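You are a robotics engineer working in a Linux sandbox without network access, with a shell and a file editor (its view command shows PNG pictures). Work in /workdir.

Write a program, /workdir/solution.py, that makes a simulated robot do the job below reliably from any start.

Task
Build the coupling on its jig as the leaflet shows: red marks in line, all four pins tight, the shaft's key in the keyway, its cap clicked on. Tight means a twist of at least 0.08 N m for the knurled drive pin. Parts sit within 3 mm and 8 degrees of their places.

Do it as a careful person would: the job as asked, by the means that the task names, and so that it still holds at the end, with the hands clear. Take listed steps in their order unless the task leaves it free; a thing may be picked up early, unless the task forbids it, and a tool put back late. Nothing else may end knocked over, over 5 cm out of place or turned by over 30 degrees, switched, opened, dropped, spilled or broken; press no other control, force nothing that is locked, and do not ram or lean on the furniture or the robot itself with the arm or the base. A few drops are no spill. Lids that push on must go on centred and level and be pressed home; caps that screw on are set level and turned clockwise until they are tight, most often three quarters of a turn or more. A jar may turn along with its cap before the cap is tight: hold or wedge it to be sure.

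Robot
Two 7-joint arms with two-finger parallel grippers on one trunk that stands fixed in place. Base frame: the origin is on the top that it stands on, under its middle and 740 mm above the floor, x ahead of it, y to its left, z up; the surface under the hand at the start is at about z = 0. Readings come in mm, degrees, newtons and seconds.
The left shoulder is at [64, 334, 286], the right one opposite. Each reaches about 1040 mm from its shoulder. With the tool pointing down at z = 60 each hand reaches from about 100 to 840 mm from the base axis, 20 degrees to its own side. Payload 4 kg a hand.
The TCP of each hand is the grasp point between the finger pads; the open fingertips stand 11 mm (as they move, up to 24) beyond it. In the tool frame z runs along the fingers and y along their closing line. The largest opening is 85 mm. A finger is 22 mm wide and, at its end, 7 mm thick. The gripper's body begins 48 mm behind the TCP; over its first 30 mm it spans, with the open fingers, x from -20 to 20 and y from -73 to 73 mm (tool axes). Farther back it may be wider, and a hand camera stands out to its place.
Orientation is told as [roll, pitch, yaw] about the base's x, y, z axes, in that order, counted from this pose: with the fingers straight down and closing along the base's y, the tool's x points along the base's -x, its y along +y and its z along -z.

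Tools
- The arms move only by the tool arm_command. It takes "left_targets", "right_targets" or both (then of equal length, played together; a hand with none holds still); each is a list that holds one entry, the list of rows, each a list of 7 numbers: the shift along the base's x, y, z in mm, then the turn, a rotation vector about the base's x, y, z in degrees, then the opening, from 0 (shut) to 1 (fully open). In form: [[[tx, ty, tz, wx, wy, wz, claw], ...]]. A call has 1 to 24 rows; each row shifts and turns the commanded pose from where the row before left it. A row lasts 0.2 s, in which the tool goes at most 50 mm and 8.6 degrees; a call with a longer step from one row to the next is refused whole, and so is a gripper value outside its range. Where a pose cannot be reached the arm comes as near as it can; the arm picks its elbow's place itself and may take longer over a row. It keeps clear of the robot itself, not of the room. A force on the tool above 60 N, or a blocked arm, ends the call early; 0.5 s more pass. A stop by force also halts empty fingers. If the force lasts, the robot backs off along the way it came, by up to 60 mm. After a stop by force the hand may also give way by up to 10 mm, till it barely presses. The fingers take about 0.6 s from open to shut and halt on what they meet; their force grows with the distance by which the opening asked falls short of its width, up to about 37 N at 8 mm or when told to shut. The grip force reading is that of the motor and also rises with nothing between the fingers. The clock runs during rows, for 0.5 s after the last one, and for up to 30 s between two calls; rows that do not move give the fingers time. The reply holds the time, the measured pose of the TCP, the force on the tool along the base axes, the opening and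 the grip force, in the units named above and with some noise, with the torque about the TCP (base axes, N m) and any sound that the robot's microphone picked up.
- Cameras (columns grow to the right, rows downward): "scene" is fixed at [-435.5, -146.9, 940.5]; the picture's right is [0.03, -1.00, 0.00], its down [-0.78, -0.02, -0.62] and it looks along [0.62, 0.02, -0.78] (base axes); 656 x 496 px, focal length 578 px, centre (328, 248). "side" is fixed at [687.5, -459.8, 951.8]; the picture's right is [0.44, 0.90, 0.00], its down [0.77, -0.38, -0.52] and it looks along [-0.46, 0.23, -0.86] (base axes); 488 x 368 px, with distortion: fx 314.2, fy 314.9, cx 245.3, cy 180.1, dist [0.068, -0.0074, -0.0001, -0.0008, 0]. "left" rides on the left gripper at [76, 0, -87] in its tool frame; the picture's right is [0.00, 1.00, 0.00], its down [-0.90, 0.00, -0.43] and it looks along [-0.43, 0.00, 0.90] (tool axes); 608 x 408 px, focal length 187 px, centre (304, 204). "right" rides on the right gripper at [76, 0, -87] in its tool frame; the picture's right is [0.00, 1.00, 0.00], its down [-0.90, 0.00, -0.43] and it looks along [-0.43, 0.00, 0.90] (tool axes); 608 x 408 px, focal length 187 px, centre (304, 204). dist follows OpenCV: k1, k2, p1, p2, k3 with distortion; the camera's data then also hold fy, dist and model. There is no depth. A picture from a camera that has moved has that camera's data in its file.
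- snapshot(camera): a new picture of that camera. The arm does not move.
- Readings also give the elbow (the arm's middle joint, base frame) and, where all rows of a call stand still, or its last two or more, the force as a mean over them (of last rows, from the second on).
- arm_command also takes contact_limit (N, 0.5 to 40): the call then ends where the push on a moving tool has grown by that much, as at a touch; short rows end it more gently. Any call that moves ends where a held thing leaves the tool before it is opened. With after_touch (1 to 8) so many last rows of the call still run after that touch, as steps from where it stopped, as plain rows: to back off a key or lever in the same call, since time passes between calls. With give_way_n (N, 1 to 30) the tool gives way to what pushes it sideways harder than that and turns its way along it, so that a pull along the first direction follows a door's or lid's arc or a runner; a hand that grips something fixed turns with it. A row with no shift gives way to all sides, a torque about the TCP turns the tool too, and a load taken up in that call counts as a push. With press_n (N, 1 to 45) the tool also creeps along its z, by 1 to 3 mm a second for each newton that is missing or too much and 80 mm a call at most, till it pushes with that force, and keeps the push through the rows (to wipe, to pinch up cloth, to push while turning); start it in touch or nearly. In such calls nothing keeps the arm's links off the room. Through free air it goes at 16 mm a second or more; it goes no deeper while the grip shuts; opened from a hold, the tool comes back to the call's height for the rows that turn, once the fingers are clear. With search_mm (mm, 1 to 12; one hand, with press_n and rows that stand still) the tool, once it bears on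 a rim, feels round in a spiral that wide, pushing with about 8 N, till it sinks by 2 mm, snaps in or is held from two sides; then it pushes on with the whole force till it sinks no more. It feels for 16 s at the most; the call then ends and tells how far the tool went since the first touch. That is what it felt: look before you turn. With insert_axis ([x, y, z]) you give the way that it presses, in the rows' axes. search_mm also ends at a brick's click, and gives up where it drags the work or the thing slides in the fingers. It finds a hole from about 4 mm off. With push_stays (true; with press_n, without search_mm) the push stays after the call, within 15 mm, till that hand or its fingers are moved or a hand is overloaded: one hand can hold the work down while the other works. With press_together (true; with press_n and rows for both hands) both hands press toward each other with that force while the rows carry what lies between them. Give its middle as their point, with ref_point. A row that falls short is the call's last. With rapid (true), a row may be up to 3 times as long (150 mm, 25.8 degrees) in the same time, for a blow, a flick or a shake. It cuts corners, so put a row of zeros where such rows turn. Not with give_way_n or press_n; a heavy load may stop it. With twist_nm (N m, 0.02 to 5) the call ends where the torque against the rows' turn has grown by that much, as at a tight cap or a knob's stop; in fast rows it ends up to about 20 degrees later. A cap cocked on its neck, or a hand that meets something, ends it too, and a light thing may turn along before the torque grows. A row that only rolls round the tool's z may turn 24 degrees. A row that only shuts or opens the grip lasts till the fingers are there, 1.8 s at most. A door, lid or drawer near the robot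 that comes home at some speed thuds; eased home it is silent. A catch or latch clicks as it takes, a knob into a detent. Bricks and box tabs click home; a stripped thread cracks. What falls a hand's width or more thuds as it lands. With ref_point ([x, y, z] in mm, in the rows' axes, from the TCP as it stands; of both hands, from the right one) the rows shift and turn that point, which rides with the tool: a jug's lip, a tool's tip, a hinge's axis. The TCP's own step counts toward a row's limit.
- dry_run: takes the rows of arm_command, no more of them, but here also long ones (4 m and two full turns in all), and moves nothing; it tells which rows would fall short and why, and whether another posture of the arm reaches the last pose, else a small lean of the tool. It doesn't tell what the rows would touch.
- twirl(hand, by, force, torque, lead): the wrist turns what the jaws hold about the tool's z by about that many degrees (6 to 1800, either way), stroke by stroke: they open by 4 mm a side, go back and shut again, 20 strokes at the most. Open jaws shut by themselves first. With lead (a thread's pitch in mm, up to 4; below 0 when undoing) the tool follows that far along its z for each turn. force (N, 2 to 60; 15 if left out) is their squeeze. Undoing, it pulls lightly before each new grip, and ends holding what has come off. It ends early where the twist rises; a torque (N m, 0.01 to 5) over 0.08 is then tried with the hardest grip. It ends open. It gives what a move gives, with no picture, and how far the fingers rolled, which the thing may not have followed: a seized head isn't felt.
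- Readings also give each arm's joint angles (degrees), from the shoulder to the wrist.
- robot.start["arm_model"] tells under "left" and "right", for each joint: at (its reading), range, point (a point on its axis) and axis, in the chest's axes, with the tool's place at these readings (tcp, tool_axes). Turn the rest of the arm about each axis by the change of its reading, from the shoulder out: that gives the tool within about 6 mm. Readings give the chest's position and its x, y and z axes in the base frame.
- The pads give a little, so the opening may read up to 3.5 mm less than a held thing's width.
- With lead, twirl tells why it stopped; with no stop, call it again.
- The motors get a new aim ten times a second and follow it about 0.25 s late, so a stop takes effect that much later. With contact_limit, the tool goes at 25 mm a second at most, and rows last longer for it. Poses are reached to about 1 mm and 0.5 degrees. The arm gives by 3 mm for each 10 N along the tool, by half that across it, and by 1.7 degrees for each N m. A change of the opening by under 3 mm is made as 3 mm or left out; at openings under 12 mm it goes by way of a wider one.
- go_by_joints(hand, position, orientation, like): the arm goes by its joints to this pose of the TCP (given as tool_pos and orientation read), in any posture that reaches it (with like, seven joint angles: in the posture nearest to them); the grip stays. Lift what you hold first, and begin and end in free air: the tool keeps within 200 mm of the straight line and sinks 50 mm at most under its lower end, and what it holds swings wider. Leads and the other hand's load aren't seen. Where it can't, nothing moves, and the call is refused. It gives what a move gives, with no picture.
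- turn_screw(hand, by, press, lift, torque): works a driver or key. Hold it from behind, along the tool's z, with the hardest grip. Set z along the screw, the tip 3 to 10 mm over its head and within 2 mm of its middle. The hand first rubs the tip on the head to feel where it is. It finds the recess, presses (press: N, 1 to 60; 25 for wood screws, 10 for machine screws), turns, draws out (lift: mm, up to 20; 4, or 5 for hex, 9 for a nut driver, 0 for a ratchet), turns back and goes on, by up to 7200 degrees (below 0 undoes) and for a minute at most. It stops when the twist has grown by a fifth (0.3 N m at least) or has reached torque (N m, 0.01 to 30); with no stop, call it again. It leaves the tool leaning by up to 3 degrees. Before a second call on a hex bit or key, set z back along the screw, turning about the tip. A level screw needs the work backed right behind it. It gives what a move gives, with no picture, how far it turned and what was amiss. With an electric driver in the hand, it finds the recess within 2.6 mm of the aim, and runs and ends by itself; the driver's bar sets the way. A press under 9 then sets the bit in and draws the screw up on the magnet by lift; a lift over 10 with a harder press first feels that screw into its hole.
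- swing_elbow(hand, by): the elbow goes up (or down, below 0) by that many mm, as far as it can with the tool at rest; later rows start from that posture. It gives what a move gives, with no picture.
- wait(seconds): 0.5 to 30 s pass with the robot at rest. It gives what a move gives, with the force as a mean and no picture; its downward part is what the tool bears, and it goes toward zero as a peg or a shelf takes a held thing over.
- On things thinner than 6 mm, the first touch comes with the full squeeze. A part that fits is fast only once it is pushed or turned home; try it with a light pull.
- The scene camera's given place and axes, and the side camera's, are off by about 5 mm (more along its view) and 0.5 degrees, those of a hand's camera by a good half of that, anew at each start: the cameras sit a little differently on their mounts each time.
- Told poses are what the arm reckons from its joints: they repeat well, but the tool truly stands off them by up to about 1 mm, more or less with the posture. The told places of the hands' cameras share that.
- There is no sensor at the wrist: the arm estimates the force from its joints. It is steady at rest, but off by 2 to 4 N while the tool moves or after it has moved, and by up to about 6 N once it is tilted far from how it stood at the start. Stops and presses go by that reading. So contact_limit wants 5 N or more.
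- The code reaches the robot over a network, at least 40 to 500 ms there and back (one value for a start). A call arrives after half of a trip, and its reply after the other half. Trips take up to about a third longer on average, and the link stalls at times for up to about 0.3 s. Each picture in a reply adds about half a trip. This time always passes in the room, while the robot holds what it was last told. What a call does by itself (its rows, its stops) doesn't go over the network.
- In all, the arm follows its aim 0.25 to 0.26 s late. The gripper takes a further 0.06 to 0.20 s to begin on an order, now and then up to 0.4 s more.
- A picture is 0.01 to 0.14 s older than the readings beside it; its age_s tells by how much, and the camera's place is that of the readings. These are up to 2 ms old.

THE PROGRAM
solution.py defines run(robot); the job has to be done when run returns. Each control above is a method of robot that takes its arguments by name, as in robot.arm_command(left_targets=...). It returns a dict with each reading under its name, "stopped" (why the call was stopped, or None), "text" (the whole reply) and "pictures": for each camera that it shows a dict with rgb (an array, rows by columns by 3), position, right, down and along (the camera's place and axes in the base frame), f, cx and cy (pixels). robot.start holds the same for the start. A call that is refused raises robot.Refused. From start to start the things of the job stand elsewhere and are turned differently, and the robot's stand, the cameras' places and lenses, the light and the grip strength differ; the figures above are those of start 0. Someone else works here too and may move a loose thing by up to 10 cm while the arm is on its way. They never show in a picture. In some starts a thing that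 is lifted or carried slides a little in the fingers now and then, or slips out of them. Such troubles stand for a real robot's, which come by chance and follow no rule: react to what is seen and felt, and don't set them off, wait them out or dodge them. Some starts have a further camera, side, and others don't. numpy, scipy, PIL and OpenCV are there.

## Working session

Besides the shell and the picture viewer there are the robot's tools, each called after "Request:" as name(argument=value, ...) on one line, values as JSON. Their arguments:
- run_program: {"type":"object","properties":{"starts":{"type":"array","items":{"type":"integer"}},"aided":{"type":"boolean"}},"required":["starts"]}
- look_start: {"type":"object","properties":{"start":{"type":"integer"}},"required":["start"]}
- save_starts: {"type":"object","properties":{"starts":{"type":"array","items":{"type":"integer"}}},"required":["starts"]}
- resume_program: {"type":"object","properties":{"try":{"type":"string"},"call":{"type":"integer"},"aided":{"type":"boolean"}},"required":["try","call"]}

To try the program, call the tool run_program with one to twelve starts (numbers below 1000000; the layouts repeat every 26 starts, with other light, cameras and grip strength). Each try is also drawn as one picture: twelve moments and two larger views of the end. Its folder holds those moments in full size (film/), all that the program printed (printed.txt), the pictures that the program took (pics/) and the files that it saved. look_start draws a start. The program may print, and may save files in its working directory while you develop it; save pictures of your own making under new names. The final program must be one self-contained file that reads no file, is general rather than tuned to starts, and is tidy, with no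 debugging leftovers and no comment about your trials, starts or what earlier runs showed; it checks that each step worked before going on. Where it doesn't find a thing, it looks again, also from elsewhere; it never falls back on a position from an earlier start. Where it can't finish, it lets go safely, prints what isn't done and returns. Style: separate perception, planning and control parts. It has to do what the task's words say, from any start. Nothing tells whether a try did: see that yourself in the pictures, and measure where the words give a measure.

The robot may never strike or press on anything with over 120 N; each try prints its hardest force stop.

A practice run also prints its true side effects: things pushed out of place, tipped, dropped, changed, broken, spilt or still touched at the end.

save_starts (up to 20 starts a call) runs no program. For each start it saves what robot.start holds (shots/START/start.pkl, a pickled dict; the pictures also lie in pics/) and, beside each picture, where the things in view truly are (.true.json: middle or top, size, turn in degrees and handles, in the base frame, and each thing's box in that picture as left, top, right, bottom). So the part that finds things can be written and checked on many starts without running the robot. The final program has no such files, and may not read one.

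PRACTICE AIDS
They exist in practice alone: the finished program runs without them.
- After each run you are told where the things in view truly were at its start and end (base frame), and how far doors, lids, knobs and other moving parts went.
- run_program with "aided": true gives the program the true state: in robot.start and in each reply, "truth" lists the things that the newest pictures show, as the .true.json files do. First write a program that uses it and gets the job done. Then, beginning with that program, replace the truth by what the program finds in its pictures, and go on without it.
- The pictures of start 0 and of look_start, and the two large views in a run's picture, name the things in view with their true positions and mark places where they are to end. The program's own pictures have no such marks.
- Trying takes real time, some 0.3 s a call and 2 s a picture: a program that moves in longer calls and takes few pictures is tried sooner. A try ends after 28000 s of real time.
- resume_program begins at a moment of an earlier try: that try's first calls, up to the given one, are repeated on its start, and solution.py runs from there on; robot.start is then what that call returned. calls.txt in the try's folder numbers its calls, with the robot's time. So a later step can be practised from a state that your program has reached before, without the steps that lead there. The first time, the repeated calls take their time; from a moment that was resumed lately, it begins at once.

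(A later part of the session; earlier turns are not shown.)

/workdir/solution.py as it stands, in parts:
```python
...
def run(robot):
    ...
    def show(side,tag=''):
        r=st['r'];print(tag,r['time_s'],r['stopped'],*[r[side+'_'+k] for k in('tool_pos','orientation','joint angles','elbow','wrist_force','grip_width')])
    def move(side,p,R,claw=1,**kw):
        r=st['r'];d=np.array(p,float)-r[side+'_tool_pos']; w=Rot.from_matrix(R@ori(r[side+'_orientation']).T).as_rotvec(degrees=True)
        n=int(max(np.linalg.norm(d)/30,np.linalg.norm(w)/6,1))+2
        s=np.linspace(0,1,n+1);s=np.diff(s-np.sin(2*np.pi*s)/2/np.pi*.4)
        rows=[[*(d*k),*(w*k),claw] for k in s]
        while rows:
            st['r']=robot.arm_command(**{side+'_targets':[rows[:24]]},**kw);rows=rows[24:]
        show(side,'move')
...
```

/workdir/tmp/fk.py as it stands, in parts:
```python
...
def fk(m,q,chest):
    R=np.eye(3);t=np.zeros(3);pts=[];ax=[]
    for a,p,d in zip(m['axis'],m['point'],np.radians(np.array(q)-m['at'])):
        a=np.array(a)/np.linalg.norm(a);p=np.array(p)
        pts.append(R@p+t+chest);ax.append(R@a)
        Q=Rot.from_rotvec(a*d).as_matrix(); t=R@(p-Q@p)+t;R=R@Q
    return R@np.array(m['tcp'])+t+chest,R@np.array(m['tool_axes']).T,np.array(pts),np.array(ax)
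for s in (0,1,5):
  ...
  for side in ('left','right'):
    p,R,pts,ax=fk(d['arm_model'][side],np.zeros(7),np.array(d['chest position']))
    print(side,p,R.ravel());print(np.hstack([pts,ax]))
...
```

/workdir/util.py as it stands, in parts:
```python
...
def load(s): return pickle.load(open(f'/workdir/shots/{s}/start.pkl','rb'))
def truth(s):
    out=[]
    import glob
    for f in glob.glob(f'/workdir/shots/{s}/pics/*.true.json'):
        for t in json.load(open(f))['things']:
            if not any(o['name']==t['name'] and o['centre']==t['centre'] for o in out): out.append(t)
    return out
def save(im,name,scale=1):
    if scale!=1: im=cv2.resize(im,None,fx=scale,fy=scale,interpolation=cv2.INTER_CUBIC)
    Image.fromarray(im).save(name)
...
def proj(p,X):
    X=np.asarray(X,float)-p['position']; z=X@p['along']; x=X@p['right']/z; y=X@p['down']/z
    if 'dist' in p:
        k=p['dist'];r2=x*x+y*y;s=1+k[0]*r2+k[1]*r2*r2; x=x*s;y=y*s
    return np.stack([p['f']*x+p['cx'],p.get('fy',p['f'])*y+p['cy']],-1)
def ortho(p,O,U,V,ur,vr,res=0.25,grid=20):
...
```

View /workdir/tmp/a.png

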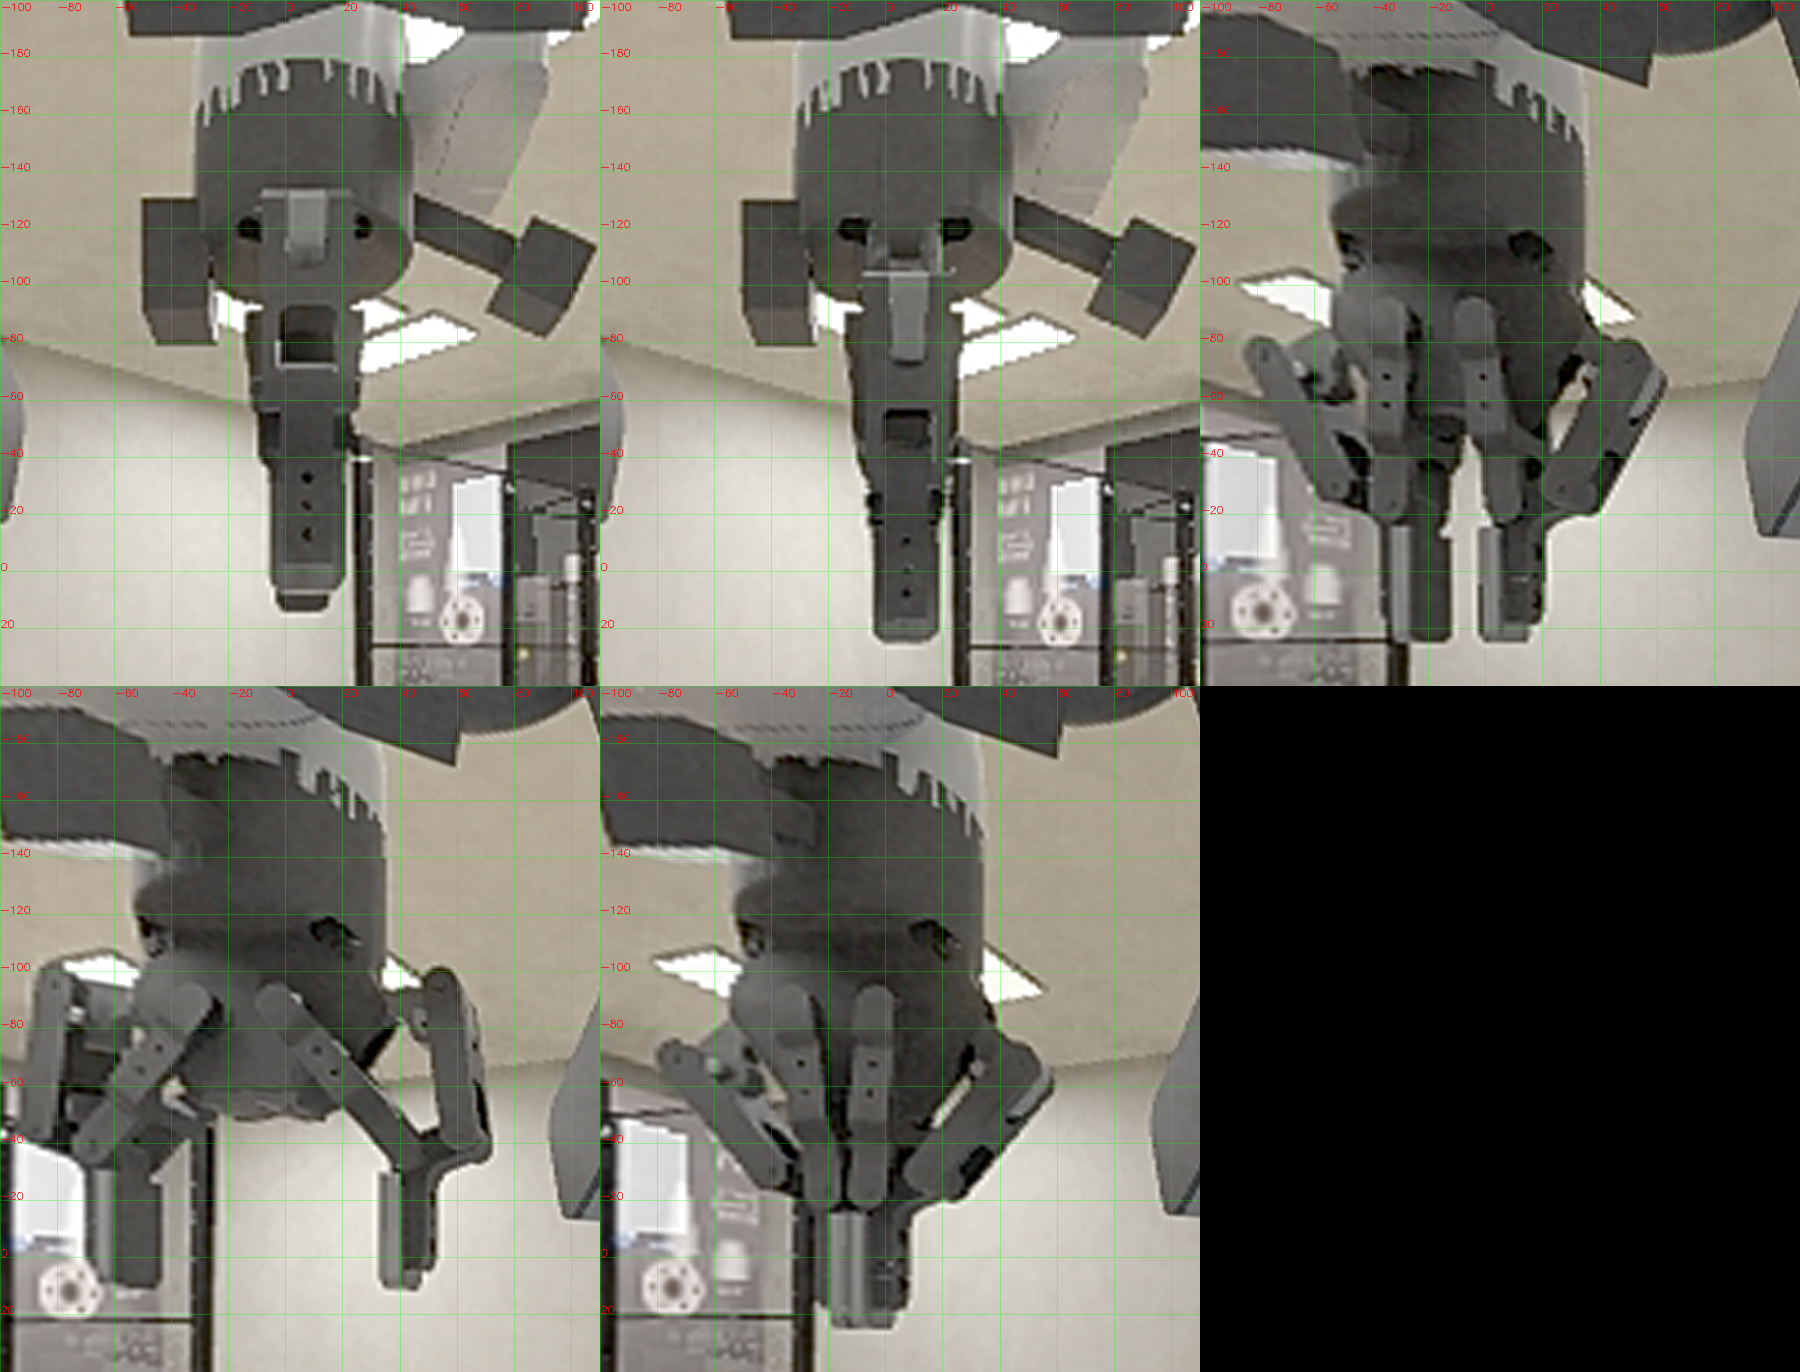

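View /workdir/tmp/b.png

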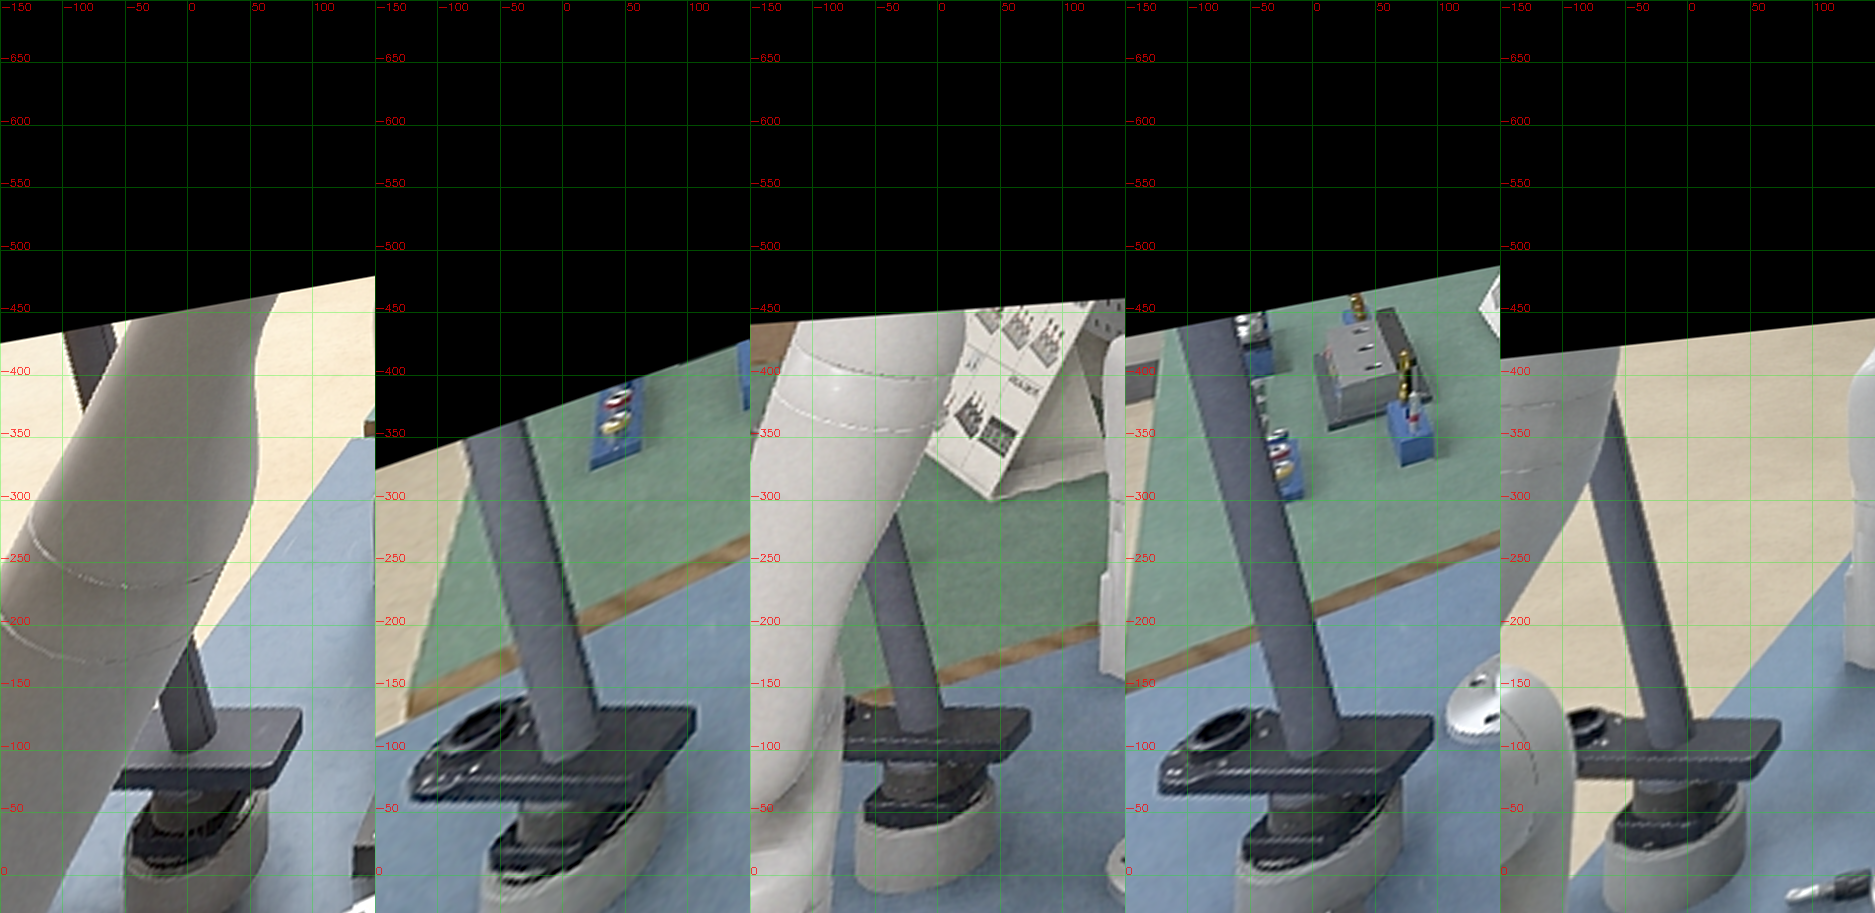

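```bash
cd /workdir; python3 -c "
from util import *
import os
S=[s for s in range(26) if os.path.exists(f'shots/{s}/start.pkl')]
ims=[]
for s in S[:20]:
    d=load(s);L=[t for t in truth(s) if t['name']=='leaflet'][0];a=np.radians(L['yaw'])
    U=np.array([np.cos(a),np.sin(a),0]);V=np.array([np.sin(a),-np.cos(a),0])
    O=np.array([*L['centre'][:2],0])
    im=ortho(d['pictures']['side'],O,U,V,(-800,800),(-400,700),3.3,200)
    cv2.putText(im,str(s),(5,30),0,.7,(255,255,0),2);ims.append(im)
save(np.vstack([np.hstack(ims[k:k+4]) for k in range(0,20,4)]),'tmp/a.png')
"
```

```text
(no output)
```

View /workdir/tmp/a.png

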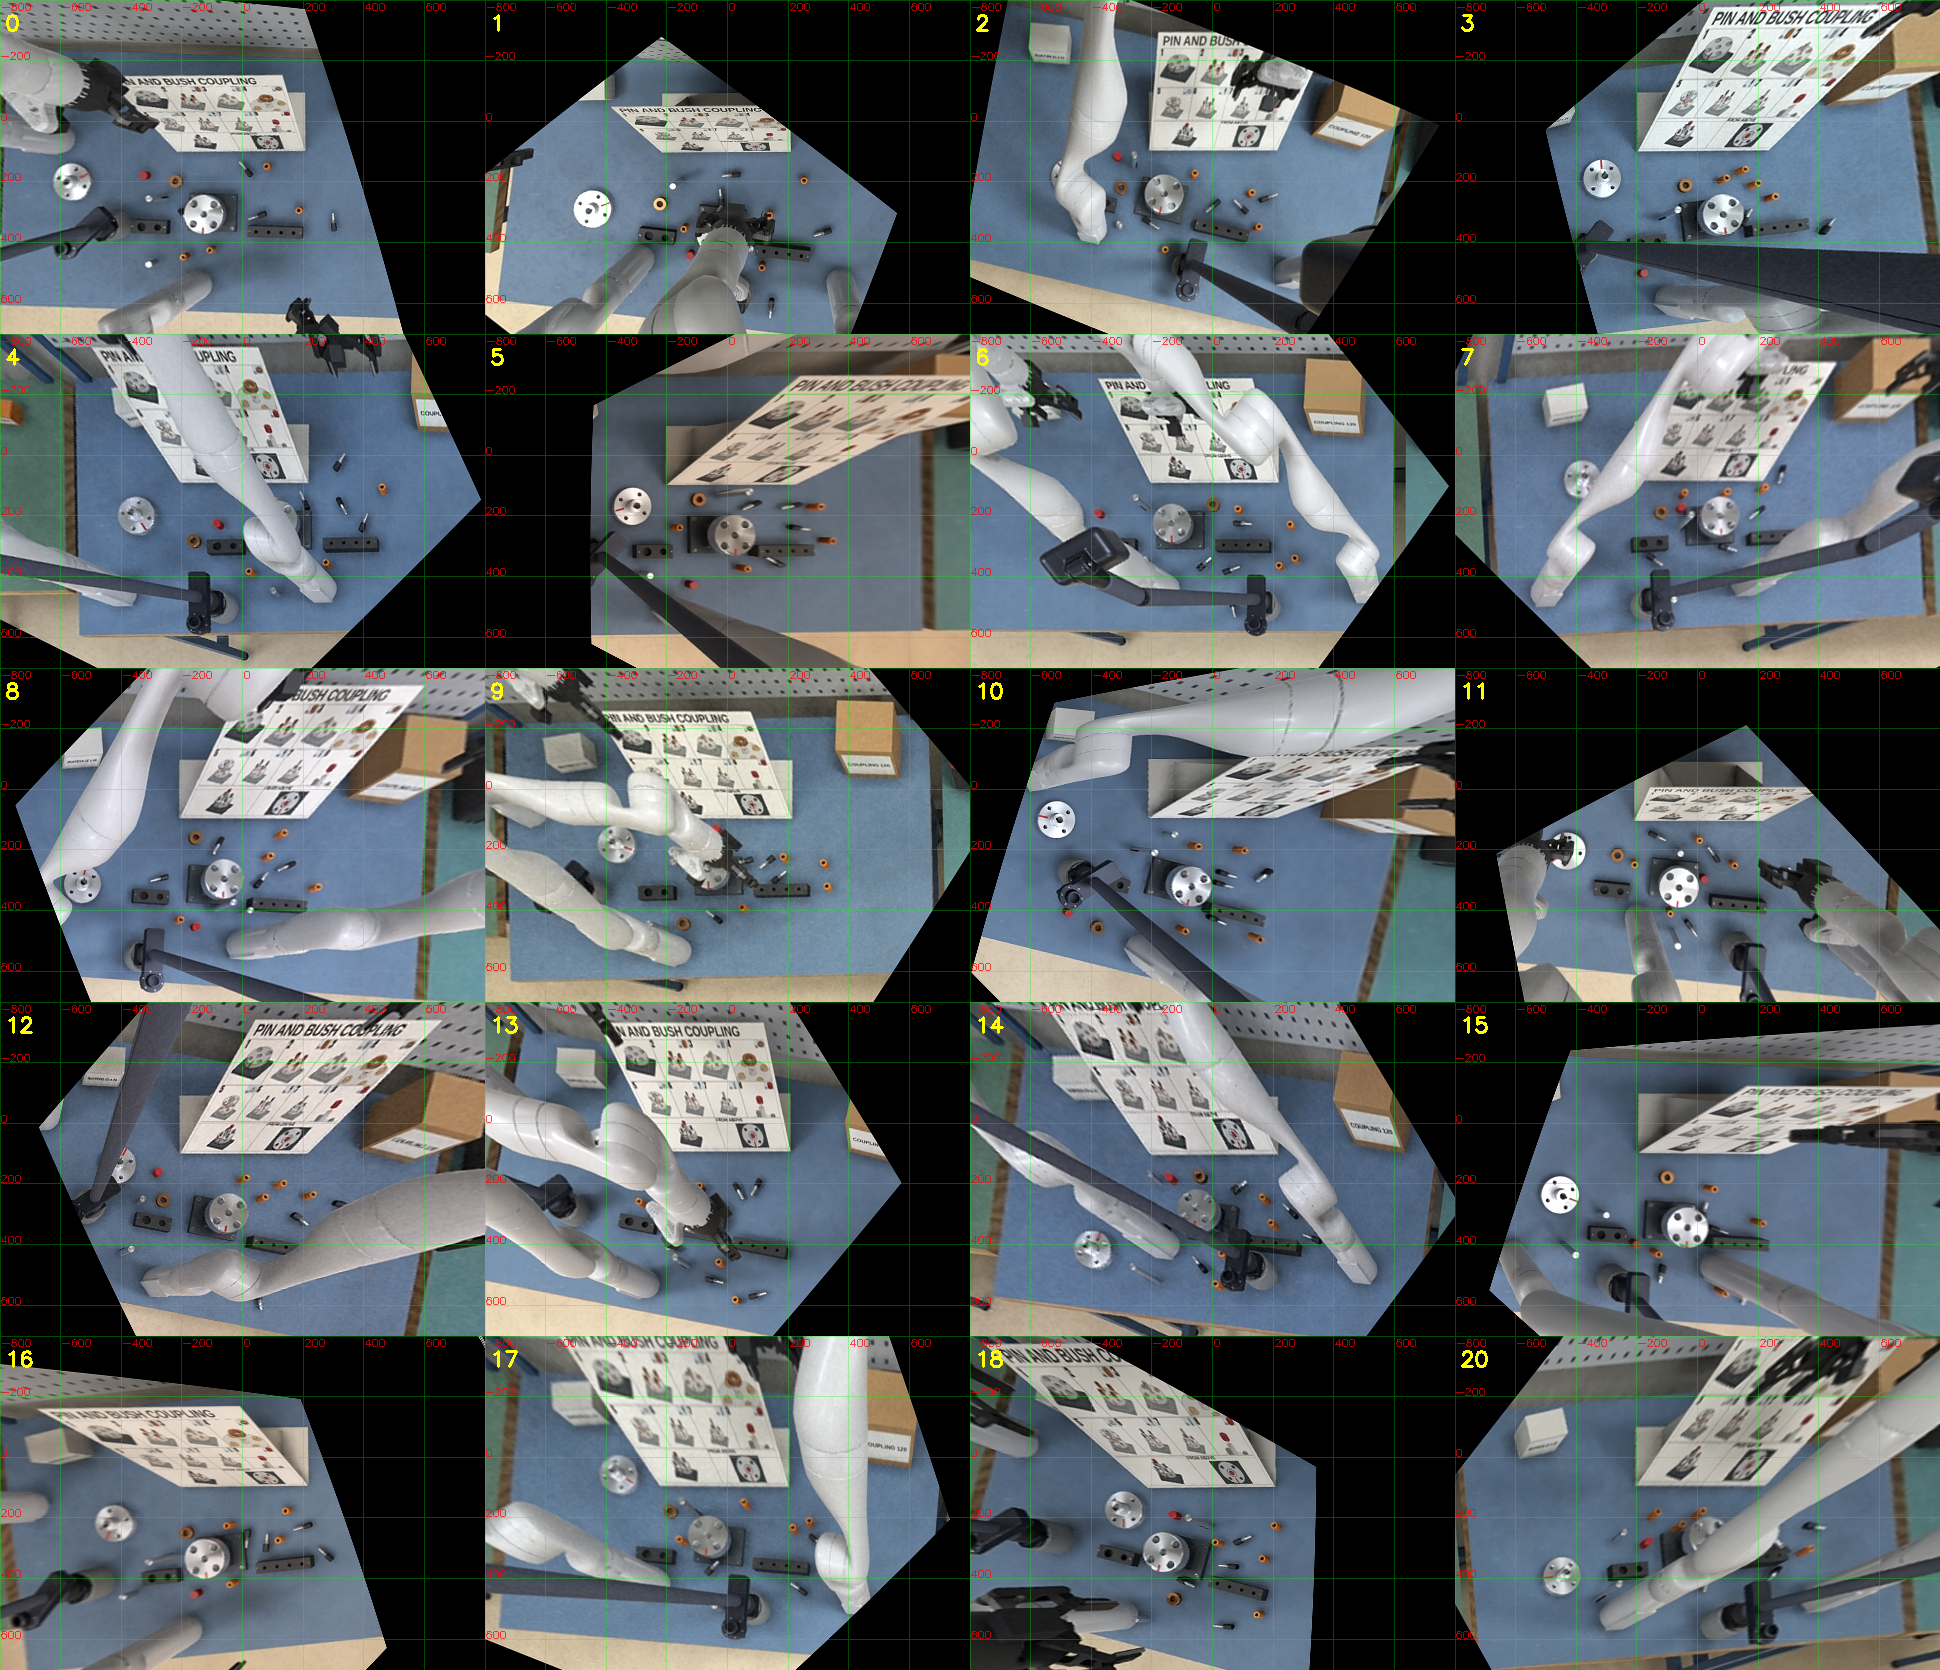

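```bash
mkdir -p /workdir/src && cd /workdir/src && cat > 10_geometry.py <<'E'
import itertools
from dataclasses import dataclass, field

import cv2
import numpy as np
from scipy.optimize import least_squares
from scipy.spatial.transform import Rotation

# ======================================================================================
# Geometry helpers (mm and degrees; a pose is a 4 x 4 matrix)
# ======================================================================================

UP = np.array([0.0, 0.0, 1.0])
TOOL_DOWN = np.diag([-1.0, 1.0, -1.0])
SIDES = ("left", "right")


def unit(v):
    v = np.asarray(v, float)
    return v / np.maximum(np.linalg.norm(v, axis=-1, keepdims=True), 1e-9)


def wrap(angle):
    return (angle + 180.0) % 360.0 - 180.0


def direction(azimuth):
    a = np.radians(azimuth)
    return np.stack([np.cos(a), np.sin(a), np.zeros_like(a)], -1)


def azimuth_of(v):
    return np.degrees(np.arctan2(v[..., 1], v[..., 0]))


def spin(axis, angle):
    """Rotation matrices about the coordinate axis with that index."""
    a = np.radians(np.asarray(angle, float))
    i, j = (axis + 1) % 3, (axis + 2) % 3
    m = np.zeros(a.shape + (3, 3))
    m[..., axis, axis] = 1.0
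    m[..., i, i] = m[..., j, j] = np.cos(a)
    m[..., j, i] = np.sin(a)
    m[..., i, j] = -np.sin(a)
    return m


def make_pose(position=(0, 0, 0), axes=np.eye(3)):
    position = np.asarray(position, float)
    pose = np.zeros(np.broadcast_shapes(position.shape[:-1], axes.shape[:-2]) + (4, 4))
    pose[..., :3, :3], pose[..., :3, 3], pose[..., 3, 3] = axes, position, 1.0
    return pose


def upright(position, yaw=0.0):
    return make_pose(position, spin(2, yaw))


def tool_pose(position, heading, lean=0.0):
    """Jaws level, the hand camera toward the heading, the fingers leaning that way too."""
    return make_pose(position, spin(2, np.asarray(heading) + 180.0) @ spin(1, lean) @ TOOL_DOWN)


def shifted(pose, shift):
    return make_pose(pose[..., :3, 3] + shift, pose[..., :3, :3])


def backed_off(pose, distance):
    return shifted(pose, -distance * pose[..., :3, 2])


def apply(pose, points):
    """Points (n x 3) in the frame of each pose, told in the frame that the poses are in."""
    return np.asarray(points, float) @ np.swapaxes(pose[..., :3, :3], -1, -2) + pose[..., None, :3, 3]


def turn_between(start, end):
    return Rotation.from_matrix(end[:3, :3] @ start[:3, :3].T).as_rotvec(degrees=True)


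def circle(radius, z=0.0, count=24, centre=(0.0, 0.0)):
    return radius * direction(np.arange(count) * 360.0 / count) + [centre[0], centre[1], z]


def grid(*axes):
    return np.stack(np.meshgrid(*axes, indexing="ij"), -1).reshape(-1, len(axes)).astype(float)

E
cat > 40_arm.py <<'E'

# ======================================================================================
# Planning: the robot's shape and kinematics, obstacles, paths and grasps
# ======================================================================================

FINGER_HALF_WIDTH = 11.0
FULL_OPENING = 85.0


def fingertip_reach(opening):
    """How far the fingertips stand beyond the TCP; the fingers ride on parallel links."""
    return np.sqrt(56.8 ** 2 - (opening / 2 - 5.5) ** 2) - 32.2


def hand_spheres(opening):
    """Spheres (x, y, z, radius) in the tool frame that cover the hand and the wrist."""
    tip, jaw = fingertip_reach(opening), opening / 2
    spheres = [(0, 0, -112, 40), (0, 0, -150, 41), (0, 0, -190, 39), (0, 0, -230, 39), (0, 0, -270, 44),
               (84, 0, -103, 24), (55, 0, -118, 12), (-45, 0, -92, 20), (-45, 0, -117, 20)]
    for s in (-1, 1):
        spheres += [(x, s * (jaw + 5.5), tip - back, 5.5) for x in (-5.5, 5.5) for back in (5.5, 15, 25, 35)]
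        spheres += [(0, s * (jaw + 16), tip - 52, 15), (0, s * (jaw / 2 + 36), tip / 2 - 62, 17),
                    (0, s * 55, -75, 19), (0, s * 18, -70, 22), (62, s * 24, -152, 26)]
    return np.array(spheres, float)


class Block:
    """A convex obstacle, given by its faces as (outward normal, offset) in the frame of a pose."""

    def __init__(self, pose, faces, margin):
        faces = np.array(faces, float)
        self.normals = faces[:, :3] @ pose[:3, :3].T
        self.offsets = faces[:, 3] + self.normals @ pose[:3, 3] + margin

    @classmethod
    def box(cls, pose, length, width, height, margin):
        return cls(pose, [(1, 0, 0, length / 2), (-1, 0, 0, length / 2), (0, 1, 0, width / 2),
                          (0, -1, 0, width / 2), (0, 0, 1, height)], margin)

    def gap(self, points):
        return (points @ self.normals.T - self.offsets).max(-1)


class Post:
    """An upright cylinder."""

    def __init__(self, centre, radius, top, margin):
        self.centre, self.radius, self.top = np.array(centre[:2], float), radius + margin, top + margin

    def gap(self, points):
        side = np.hypot(points[..., 0] - self.centre[0], points[..., 1] - self.centre[1]) - self.radius
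        above = points[..., 2] - self.top
        return np.where((side > 0) & (above > 0), np.hypot(side, above), np.maximum(side, above))


def segment_gap(points, a, b):
    along = b - a
    t = ((points - a) * along).sum(-1) / np.maximum((along * along).sum(-1), 1e-9)
    return np.linalg.norm(points - a - np.clip(t, 0, 1)[..., None] * along, axis=-1)


class Rod:
    """A cylinder with round ends."""

    def __init__(self, a, b, radius, margin):
        self.a, self.b, self.radius = np.array(a, float), np.array(b, float), radius + margin

    def gap(self, points):
        return segment_gap(points, self.a, self.b) - self.radius


def least_gap(solids, centres, radii):
    """The smallest gap between each set of spheres (... x n x 3) and the solids."""
    least = np.full(centres.shape[:-2], 1000.0)
    for solid in solids:
        least = np.minimum(least, (solid.gap(centres) - radii).min(-1))
    return least


SELF_MARGIN = 15.0
MAST = [Post((0, 0), 52, 50, SELF_MARGIN),
        Block.box(upright((-12, 0, 0)), 190, 68, 114, SELF_MARGIN),
        Rod((0, 0, 110), (-150, 0, 680), 24, SELF_MARGIN),
        Rod((-150, 0, 700), (-150, 0, 900), 100, SELF_MARGIN)]


class ArmModel:
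    """Kinematics and rough shape of one arm; all methods take many postures at once."""

    JOINT_AXES = (2, 1, 2, 1, 2, 1, 2)
    # Links as (joints before it, both ends as (sideways, up) in the stretched arm, radius).
    LINKS = ((0, (0, 0), (0, 200), 47), (1, (-22, 286), (32, 286), 50), (2, (32, 300), (12, 470), 46),
             (3, (12, 470), (32, 690), 46), (3, (-22, 706), (32, 706), 50), (4, (-20, 720), (0, 880), 42),
             (5, (0, 880), (-15, 1010), 37), (5, (-20, 1021), (20, 1021), 40))

    def __init__(self, start, side):
        model = start["arm_model"][side]
        chest = make_pose(start["chest position"], np.array(start["chest axes"], float).T)
        carry, self.points, self.signs = chest, [], []
        for axis, point, at, index in zip(model["axis"], model["point"], model["at"], self.JOINT_AXES):
            self.points.append(apply(carry, [point])[0])
            self.signs.append(np.sign((carry[:3, :3] @ axis)[index]))
            back = Rotation.from_rotvec(-at * unit(axis), degrees=True).as_matrix()
            carry = carry @ make_pose(point - back @ point, back)
        self.points, self.signs = np.array(self.points), np.array(self.signs)
        self.tool = carry @ make_pose(model["tcp"], np.array(model["tool_axes"], float).T)
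        self.tool[:3, :3] = np.round(self.tool[:3, :3])
        self.low, self.high = np.array(model["range"], float).T
        self.base = np.array([*self.points[0, :2], 0.0])
        self.shoulder = self.base + UP * self.points[1, 2]
        self.upper, self.fore, self.hand = np.diff([*self.points[[1, 3, 5], 2], self.tool[2, 3]])
        outward = np.sign(self.points[2, 1] - self.points[0, 1])
        self.link_ends = np.array([[self.base + (0, outward * y, z) for y, z in ends] for _, *ends, _ in self.LINKS])
        self.link_radii = np.array([link[3] for link in self.LINKS], float)

    def frames(self, joints):
        """How each link, from the base out, is moved from its place in the stretched arm."""
        frames = [np.broadcast_to(np.eye(4), joints.shape[:-1] + (4, 4))]
        for k, index in enumerate(self.JOINT_AXES):
            turn = spin(index, self.signs[k] * joints[..., k])
            frames.append(frames[-1] @ make_pose(self.points[k] - turn @ self.points[k], turn))
        return frames

    def forward(self, joints):
        return self.frames(joints)[-1] @ self.tool

    def links(self, frames):
        return np.stack([apply(frames[link[0]], ends) for link, ends in zip(self.LINKS, self.link_ends)], -3)

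    def joint_room(self, joints):
        return np.minimum(joints - self.low, self.high - joints).min(-1)

    def inverse(self, poses, swivel, shoulder_flip, wrist_flip):
        """Joint angles for tool poses with the elbow swung by swivel, and whether they reach them."""
        aim = poses[..., :3, 3] - self.hand * poses[..., :3, 2]
        for _ in range(4):
            joints = self._inverse_without_offsets(aim, poses[..., :3, :3], swivel, shoulder_flip, wrist_flip)
            miss = poses[..., :3, 3] - self.forward(joints)[..., :3, 3]
            aim = aim + miss
        return joints, np.linalg.norm(miss, axis=-1) < 1.5

    def _inverse_without_offsets(self, wrist, axes, swivel, shoulder_flip, wrist_flip):
        span = np.linalg.norm(wrist - self.shoulder, axis=-1, keepdims=True)
        out = (wrist - self.shoulder) / span
        span = np.clip(span, self.upper - self.fore + 1, self.upper + self.fore - 1)
        along = (self.upper ** 2 - self.fore ** 2 + span ** 2) / (2 * span)
        high = unit(UP - out * out[..., 2:])
        swivel = np.radians(swivel)[..., None]
        upper = along * out + np.sqrt(self.upper ** 2 - along ** 2) * (
            np.cos(swivel) * high + np.sin(swivel) * np.cross(out, high))
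        fore = unit(span * out - upper)
        a1 = azimuth_of(upper) + 180.0 * shoulder_flip
        a2 = np.degrees(np.arccos(np.clip(upper[..., 2] / self.upper, -1, 1))) * (1 - 2 * shoulder_flip)
        frame = spin(2, a1) @ spin(1, a2)
        local = np.einsum("...ji,...j->...i", frame, fore)
        a3, a4 = azimuth_of(local), np.degrees(np.arccos(np.clip(local[..., 2], -1, 1)))
        rest = np.swapaxes(frame @ spin(2, a3) @ spin(1, a4), -1, -2) @ axes @ self.tool[:3, :3].T
        a5 = azimuth_of(rest[..., 2]) + 180.0 * wrist_flip
        a6 = np.degrees(np.arccos(np.clip(rest[..., 2, 2], -1, 1))) * (1 - 2 * wrist_flip)
        a7 = np.degrees(np.arctan2(rest[..., 2, 1], -rest[..., 2, 0])) + 180.0 * wrist_flip
        return wrap(np.stack([a1, a2, a3, a4, a5, a6, a7], -1) * self.signs)

    def follow(self, joints, poses):
        """The postures that the arm passes as its tool goes to the poses with least joint motion."""
        for _ in range(5):
            frames = self.frames(joints)
            tool = frames[-1] @ self.tool
            axes = np.stack([s * f[..., :3, i] for f, i, s in zip(frames, self.JOINT_AXES, self.signs)], -2)
            pivots = np.stack([apply(f, [p])[..., 0, :] for f, p in zip(frames, self.points)], -2)
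            jacobian = np.concatenate([np.cross(axes, tool[..., None, :3, 3] - pivots) / 300.0, axes], -1)
            turn = 0.5 * np.cross(tool[..., :3, :3], poses[..., :3, :3], axis=-2).sum(-1)
            miss = np.concatenate([(poses[..., :3, 3] - tool[..., :3, 3]) / 300.0, turn], -1)
            normal = np.swapaxes(jacobian, -1, -2) @ jacobian + 1e-4 * np.eye(6)
            joints = joints + np.degrees(jacobian @ np.linalg.solve(normal, miss[..., None]))[..., 0]
        return joints, np.linalg.norm(miss, axis=-1) < 0.003

E
cd /workdir; cat > tmp/t1.py <<'E'
import sys; sys.path.insert(0,'/workdir')
from util import load,proj,save
import time
exec(open('src/10_geometry.py').read()+open('src/40_arm.py').read())
np.set_printoptions(precision=2,suppress=True)
d=load(0)
for side in SIDES:
    m=ArmModel(d,side);q=np.array(d[side+'_joint angles']);T=m.forward(q);print(T,m.signs,m.upper,m.fore,m.hand)
    g=grid([0,20,-40],[0,1],[0,1]);J,ok=m.inverse(np.repeat(T[None],len(g),0),*g.T);print(J,ok,np.abs(m.forward(J)-T).max())
m=ArmModel(d,'left');q=np.array(d['left_joint angles'])
T=m.forward(q)
for k in range(4):
    T=shifted(T,[-158.6/4,0,0]);q,ok=m.follow(q,T)
print(q,ok,'sim: [52.3, 16.5, -5.5, 76.2, 1.7, 87.3, 122.3]')
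for k in range(1,9):
    T=tool_pose(np.array([300,-30,366])+np.array([30,-120,-116])*k/8,180+47*k/8,-25*k/8);q,ok=m.follow(q,T)
print(q,ok,'sim: [76.3, 44.3, 8.8, 56.2, 16.1, 91.3, 62.1]')
t=time.time();g=grid(np.arange(2500),[0,1],[0,1]);m.inverse(np.repeat(T[None],len(g),0),*g.T);print(time.time()-t)
ims=[]
for s,c in ((18,'scene'),(23,'scene'),(11,'scene'),(3,'scene'),(6,'side'),(9,'scene')):
    d=load(s);p=d['pictures'][c];im=cv2.resize(p['rgb'],(656,496));k=656/p['rgb'].shape[1]
    def ball(c,r,col):
        z=(c-p['position'])@p['along']
        if z>50: cv2.circle(im,tuple((proj(p,c)*k).astype(int)),int(r*p['f']*k/z),col,1)
    for side in SIDES:
        m=ArmModel(d,side);q=np.array(d[side+'_joint angles']);fr=m.frames(q)
        for (a,b),r in zip(m.links(fr),m.link_radii):
            for t in (0,.5,1): ball(a+(b-a)*t,r,(0,255,0))
        H=hand_spheres(85)
        for c_,r in zip(apply(m.forward(q),H[:,:3]),H[:,3]): ball(c_,r,(255,0,0))
    for r in MAST[2:]:
        for t in np.linspace(0,1,6): ball(r.a+(r.b-r.a)*t,r.radius-SELF_MARGIN,(255,255,0))
    ims.append(im)
save(np.vstack([np.hstack(ims[:3]),np.hstack(ims[3:])]),'tmp/a.png')
E
python3 tmp/t1.py
```

```text
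[[ -1.     0.     0.   458.84]
 [  0.     1.     0.   -30.  ]
 [ -0.     0.    -1.   366.39]
 [  0.     0.     0.     1.  ]] [-1.  1.  1.  1.  1.  1.  1.] 420.7402094536387 314.43232882854943 309.4999907787842
[[  41.98   32.29   -0.     51.41    0.08   96.3   138.03]
 [  42.05   32.27    0.     51.46 -179.92  -96.27  -42.03]
 [-140.53  -32.18 -180.     51.58    0.08   96.23  140.55]
 [-140.47  -32.17 -180.     51.62 -179.92  -96.21  -39.52]
 [  55.54   33.37   29.98   52.25  -16.02   97.72  147.98]
 [  55.61   33.37   29.99   52.26  163.98  -97.71  -32.09]
 [-127.52  -34.12 -150.56   50.8   -16.1    98.3   150.19]
 [-127.46  -34.12 -150.56   50.81  163.9   -98.29  -29.88]
 [  21.18   40.33  -54.38   50.13   32.56  101.53  119.3 ]
 [  21.18   40.3   -54.43   50.23 -147.45 -101.49  -60.79]
 [-162.8   -39.26  124.24   52.85   32.23  100.61  120.73]
 [-162.8   -39.22  124.19   52.95 -147.77 -100.57  -59.37]] [ True  True  True  True  True  True  True  True  True  True  True  True] 0.0005313387717933438
[[  -1.     -0.     -0.    408.69]
 [  -0.      1.      0.   -614.18]
 [   0.      0.     -1.    297.09]
 [   0.      0.      0.      1.  ]] [ 1.  1. -1.  1. -1.  1. -1.] 420.7529267251037 314.3931944189535 309.50024892011515
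[[ -39.33   20.12    0.     83.53    0.05   76.43 -140.57]
 [ -39.24   20.13    0.     83.53 -179.95  -76.42   39.35]
 [ 137.68  -20.03 -180.     83.67    0.06   76.38 -137.58]
 [ 137.77  -20.04 -180.     83.67 -179.94  -76.38   42.34]
 [ -65.98   25.3   -41.14   82.48   16.71   78.51 -155.66]
 [ -65.92   25.29  -41.16   82.52 -163.29  -78.49   24.26]
 [ 109.35  -24.08  136.88   84.73   16.61   77.82 -153.39]
 [ 109.41  -24.07  136.86   84.76 -163.39  -77.8    26.53]
 [   3.88   32.57   72.89   85.14  -31.     85.09 -110.86]
 [   3.88   32.59   72.82   85.08  148.99  -85.1    69.06]
 [ 178.77  -33.62 -109.87   82.16  -31.38   85.88 -109.56]
 [ 178.77  -33.65 -109.93   82.09  148.61  -85.89   70.35]] [ True  True  True  True  True  True  True  True  True  True  True  True] 0.0007345744337499127
[ 53.8   16.52  -3.38  75.95   1.04  87.58 122.92] True sim: [52.3, 16.5, -5.5, 76.2, 1.7, 87.3, 122.3]
[76.45 44.29  9.23 56.2  15.87 91.27 62.58] True sim: [76.3, 44.3, 8.8, 56.2, 16.1, 91.3, 62.1]
0.08475279808044434
```

View /workdir/tmp/a.png

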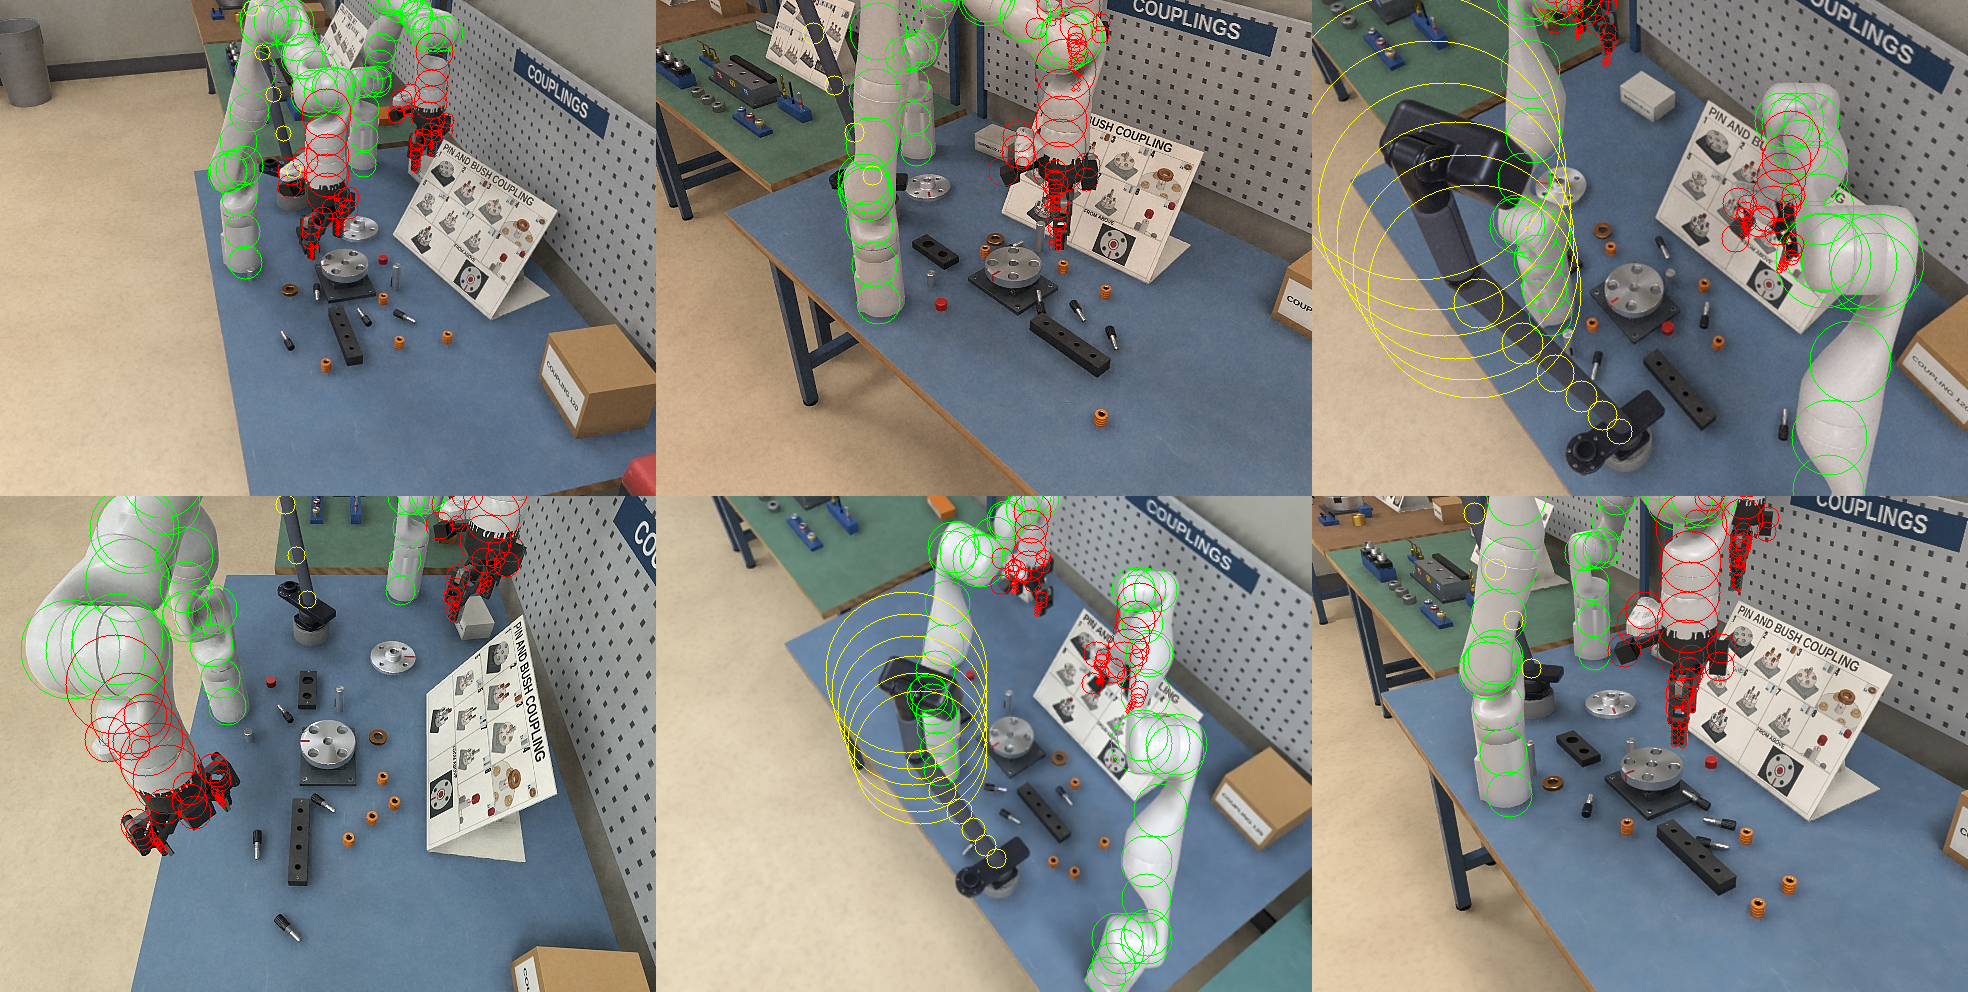

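```bash
cd /workdir; cat > tmp/mini.py <<'E'

import pickle
def eul(T): return Rotation.from_matrix(T[:3,:3]@TOOL_DOWN).as_euler('xyz',degrees=True).tolist()
class Mini:
    def __init__(s,robot):
        s.robot=robot;s.r=robot.start;s.out=[];s.m={k:ArmModel(robot.start,k) for k in SIDES};s.claw={k:1. for k in SIDES}
    def pose(s,side): return make_pose(s.r[side+'_tool_pos'],Rotation.from_euler('xyz',s.r[side+'_orientation'],degrees=True).as_matrix()@TOOL_DOWN)
    def show(s,side,tag=''):
        r=s.r;extra=[l for l in r['text'].split('\n') if not l.startswith(('left','right','time_s','chest'))]
        print(tag,r['time_s'],r['stopped'],*[r[side+'_'+k] for k in('tool_pos','orientation','wrist_force','ft_torque','grip_width','grasp_force')],extra)
    def move(s,side,T,w=None,speed=30,tag='move',**kw):
        if w is not None:s.claw[side]=w/85
        P=s.pose(side);d=T[:3,3]-P[:3,3];t=turn_between(P,T)
        n=int(max(np.linalg.norm(d)/speed,np.linalg.norm(t)/6,0))+2
        k=np.linspace(0,1,n+1);k=np.diff(k-np.sin(2*np.pi*k)/2/np.pi*.4)
        rows=[[*(d*a),*(t*a),s.claw[side]] for a in k]
        while rows:
            s.r=s.robot.arm_command(**{side+'_targets':[rows[:24]]},**kw);rows=rows[24:]
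        s.show(side,tag+' err %s'%np.round(s.pose(side)[:3,3]-T[:3,3],1))
    def grip(s,side,w):
        s.claw[side]=w/85;s.r=s.robot.arm_command(**{side+'_targets':[[[0,0,0,0,0,0,w/85]]*3]});s.show(side,'grip')
    def still(s,side,n,**kw):
        s.r=s.robot.arm_command(**{side+'_targets':[[[0,0,0,0,0,0,s.claw[side]]]*n]},**kw);s.show(side,'still')
    def go(s,side,T,swivel=0):
        g=grid([swivel],[0,1],[0,1]);J,ok=s.m[side].inverse(np.repeat(T[None],len(g),0),*g.T)
        q=np.array(s.r[side+'_joint angles']);c=np.abs(J-q).sum(1)+1e4*(~ok|(s.m[side].joint_room(J)<3));j=J[c.argmin()]
        try:
            t=s.r['time_s'];s.r=s.robot.go_by_joints(hand=side,position=T[:3,3].tolist(),orientation=eul(T),like=j.tolist());s.show(side,'go')
            print('   like',j.round(1),'got',s.r[side+'_joint angles'],'maxd %.0f dt %.1f'%(np.abs(j-q).max(),s.r['time_s']-t))
        except s.robot.Refused as e: print('refused',e,j.round(1),c.min())
    def snap(s,c):
        r=s.robot.snapshot(camera=c);s.out.append((c,r['pictures'][c],{k:v for k,v in s.r.items() if k not in('pictures','text')},r.get('truth')));pickle.dump(s.out,open('out.pkl','wb'));return r
E
cat src/10_geometry.py src/40_arm.py tmp/mini.py > solution.py; cat >> solution.py <<'E'
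def run(robot):
    M=Mini(robot);J=np.array([272,-188,0.]);L='left'
    M.go(L,tool_pose([300,-150,330],180))
    for h in (150,240,330,60):
        M.go(L,tool_pose(J-direction(h)*35+UP*130,h));M.snap(L)
    M.go(L,tool_pose(J-direction(60)*35+UP*230,60));M.snap(L)
    M.go(L,tool_pose(J-direction(240)*35+UP*230,240));M.snap(L)
    M.go(L,tool_pose(J+direction(135)*90+UP*170,135,-45));M.snap(L)
    M.go(L,tool_pose(J+direction(135)*110+UP*110,135,-45));M.snap(L)
    M.go(L,tool_pose([250,-60,200],135,0))
    M.go(L,tool_pose([180,-47,110],50,0));M.snap(L)
    M.go(L,tool_pose([180,-47,110],140,0));M.snap(L)
    M.go(L,tool_pose([250,-60,200],135,0))
    M.go(L,tool_pose([200,150,260],0,-10))
    M.go(L,tool_pose([20,140,100],120,20),-20);M.snap(L)
E
```

```text
(no output)
```

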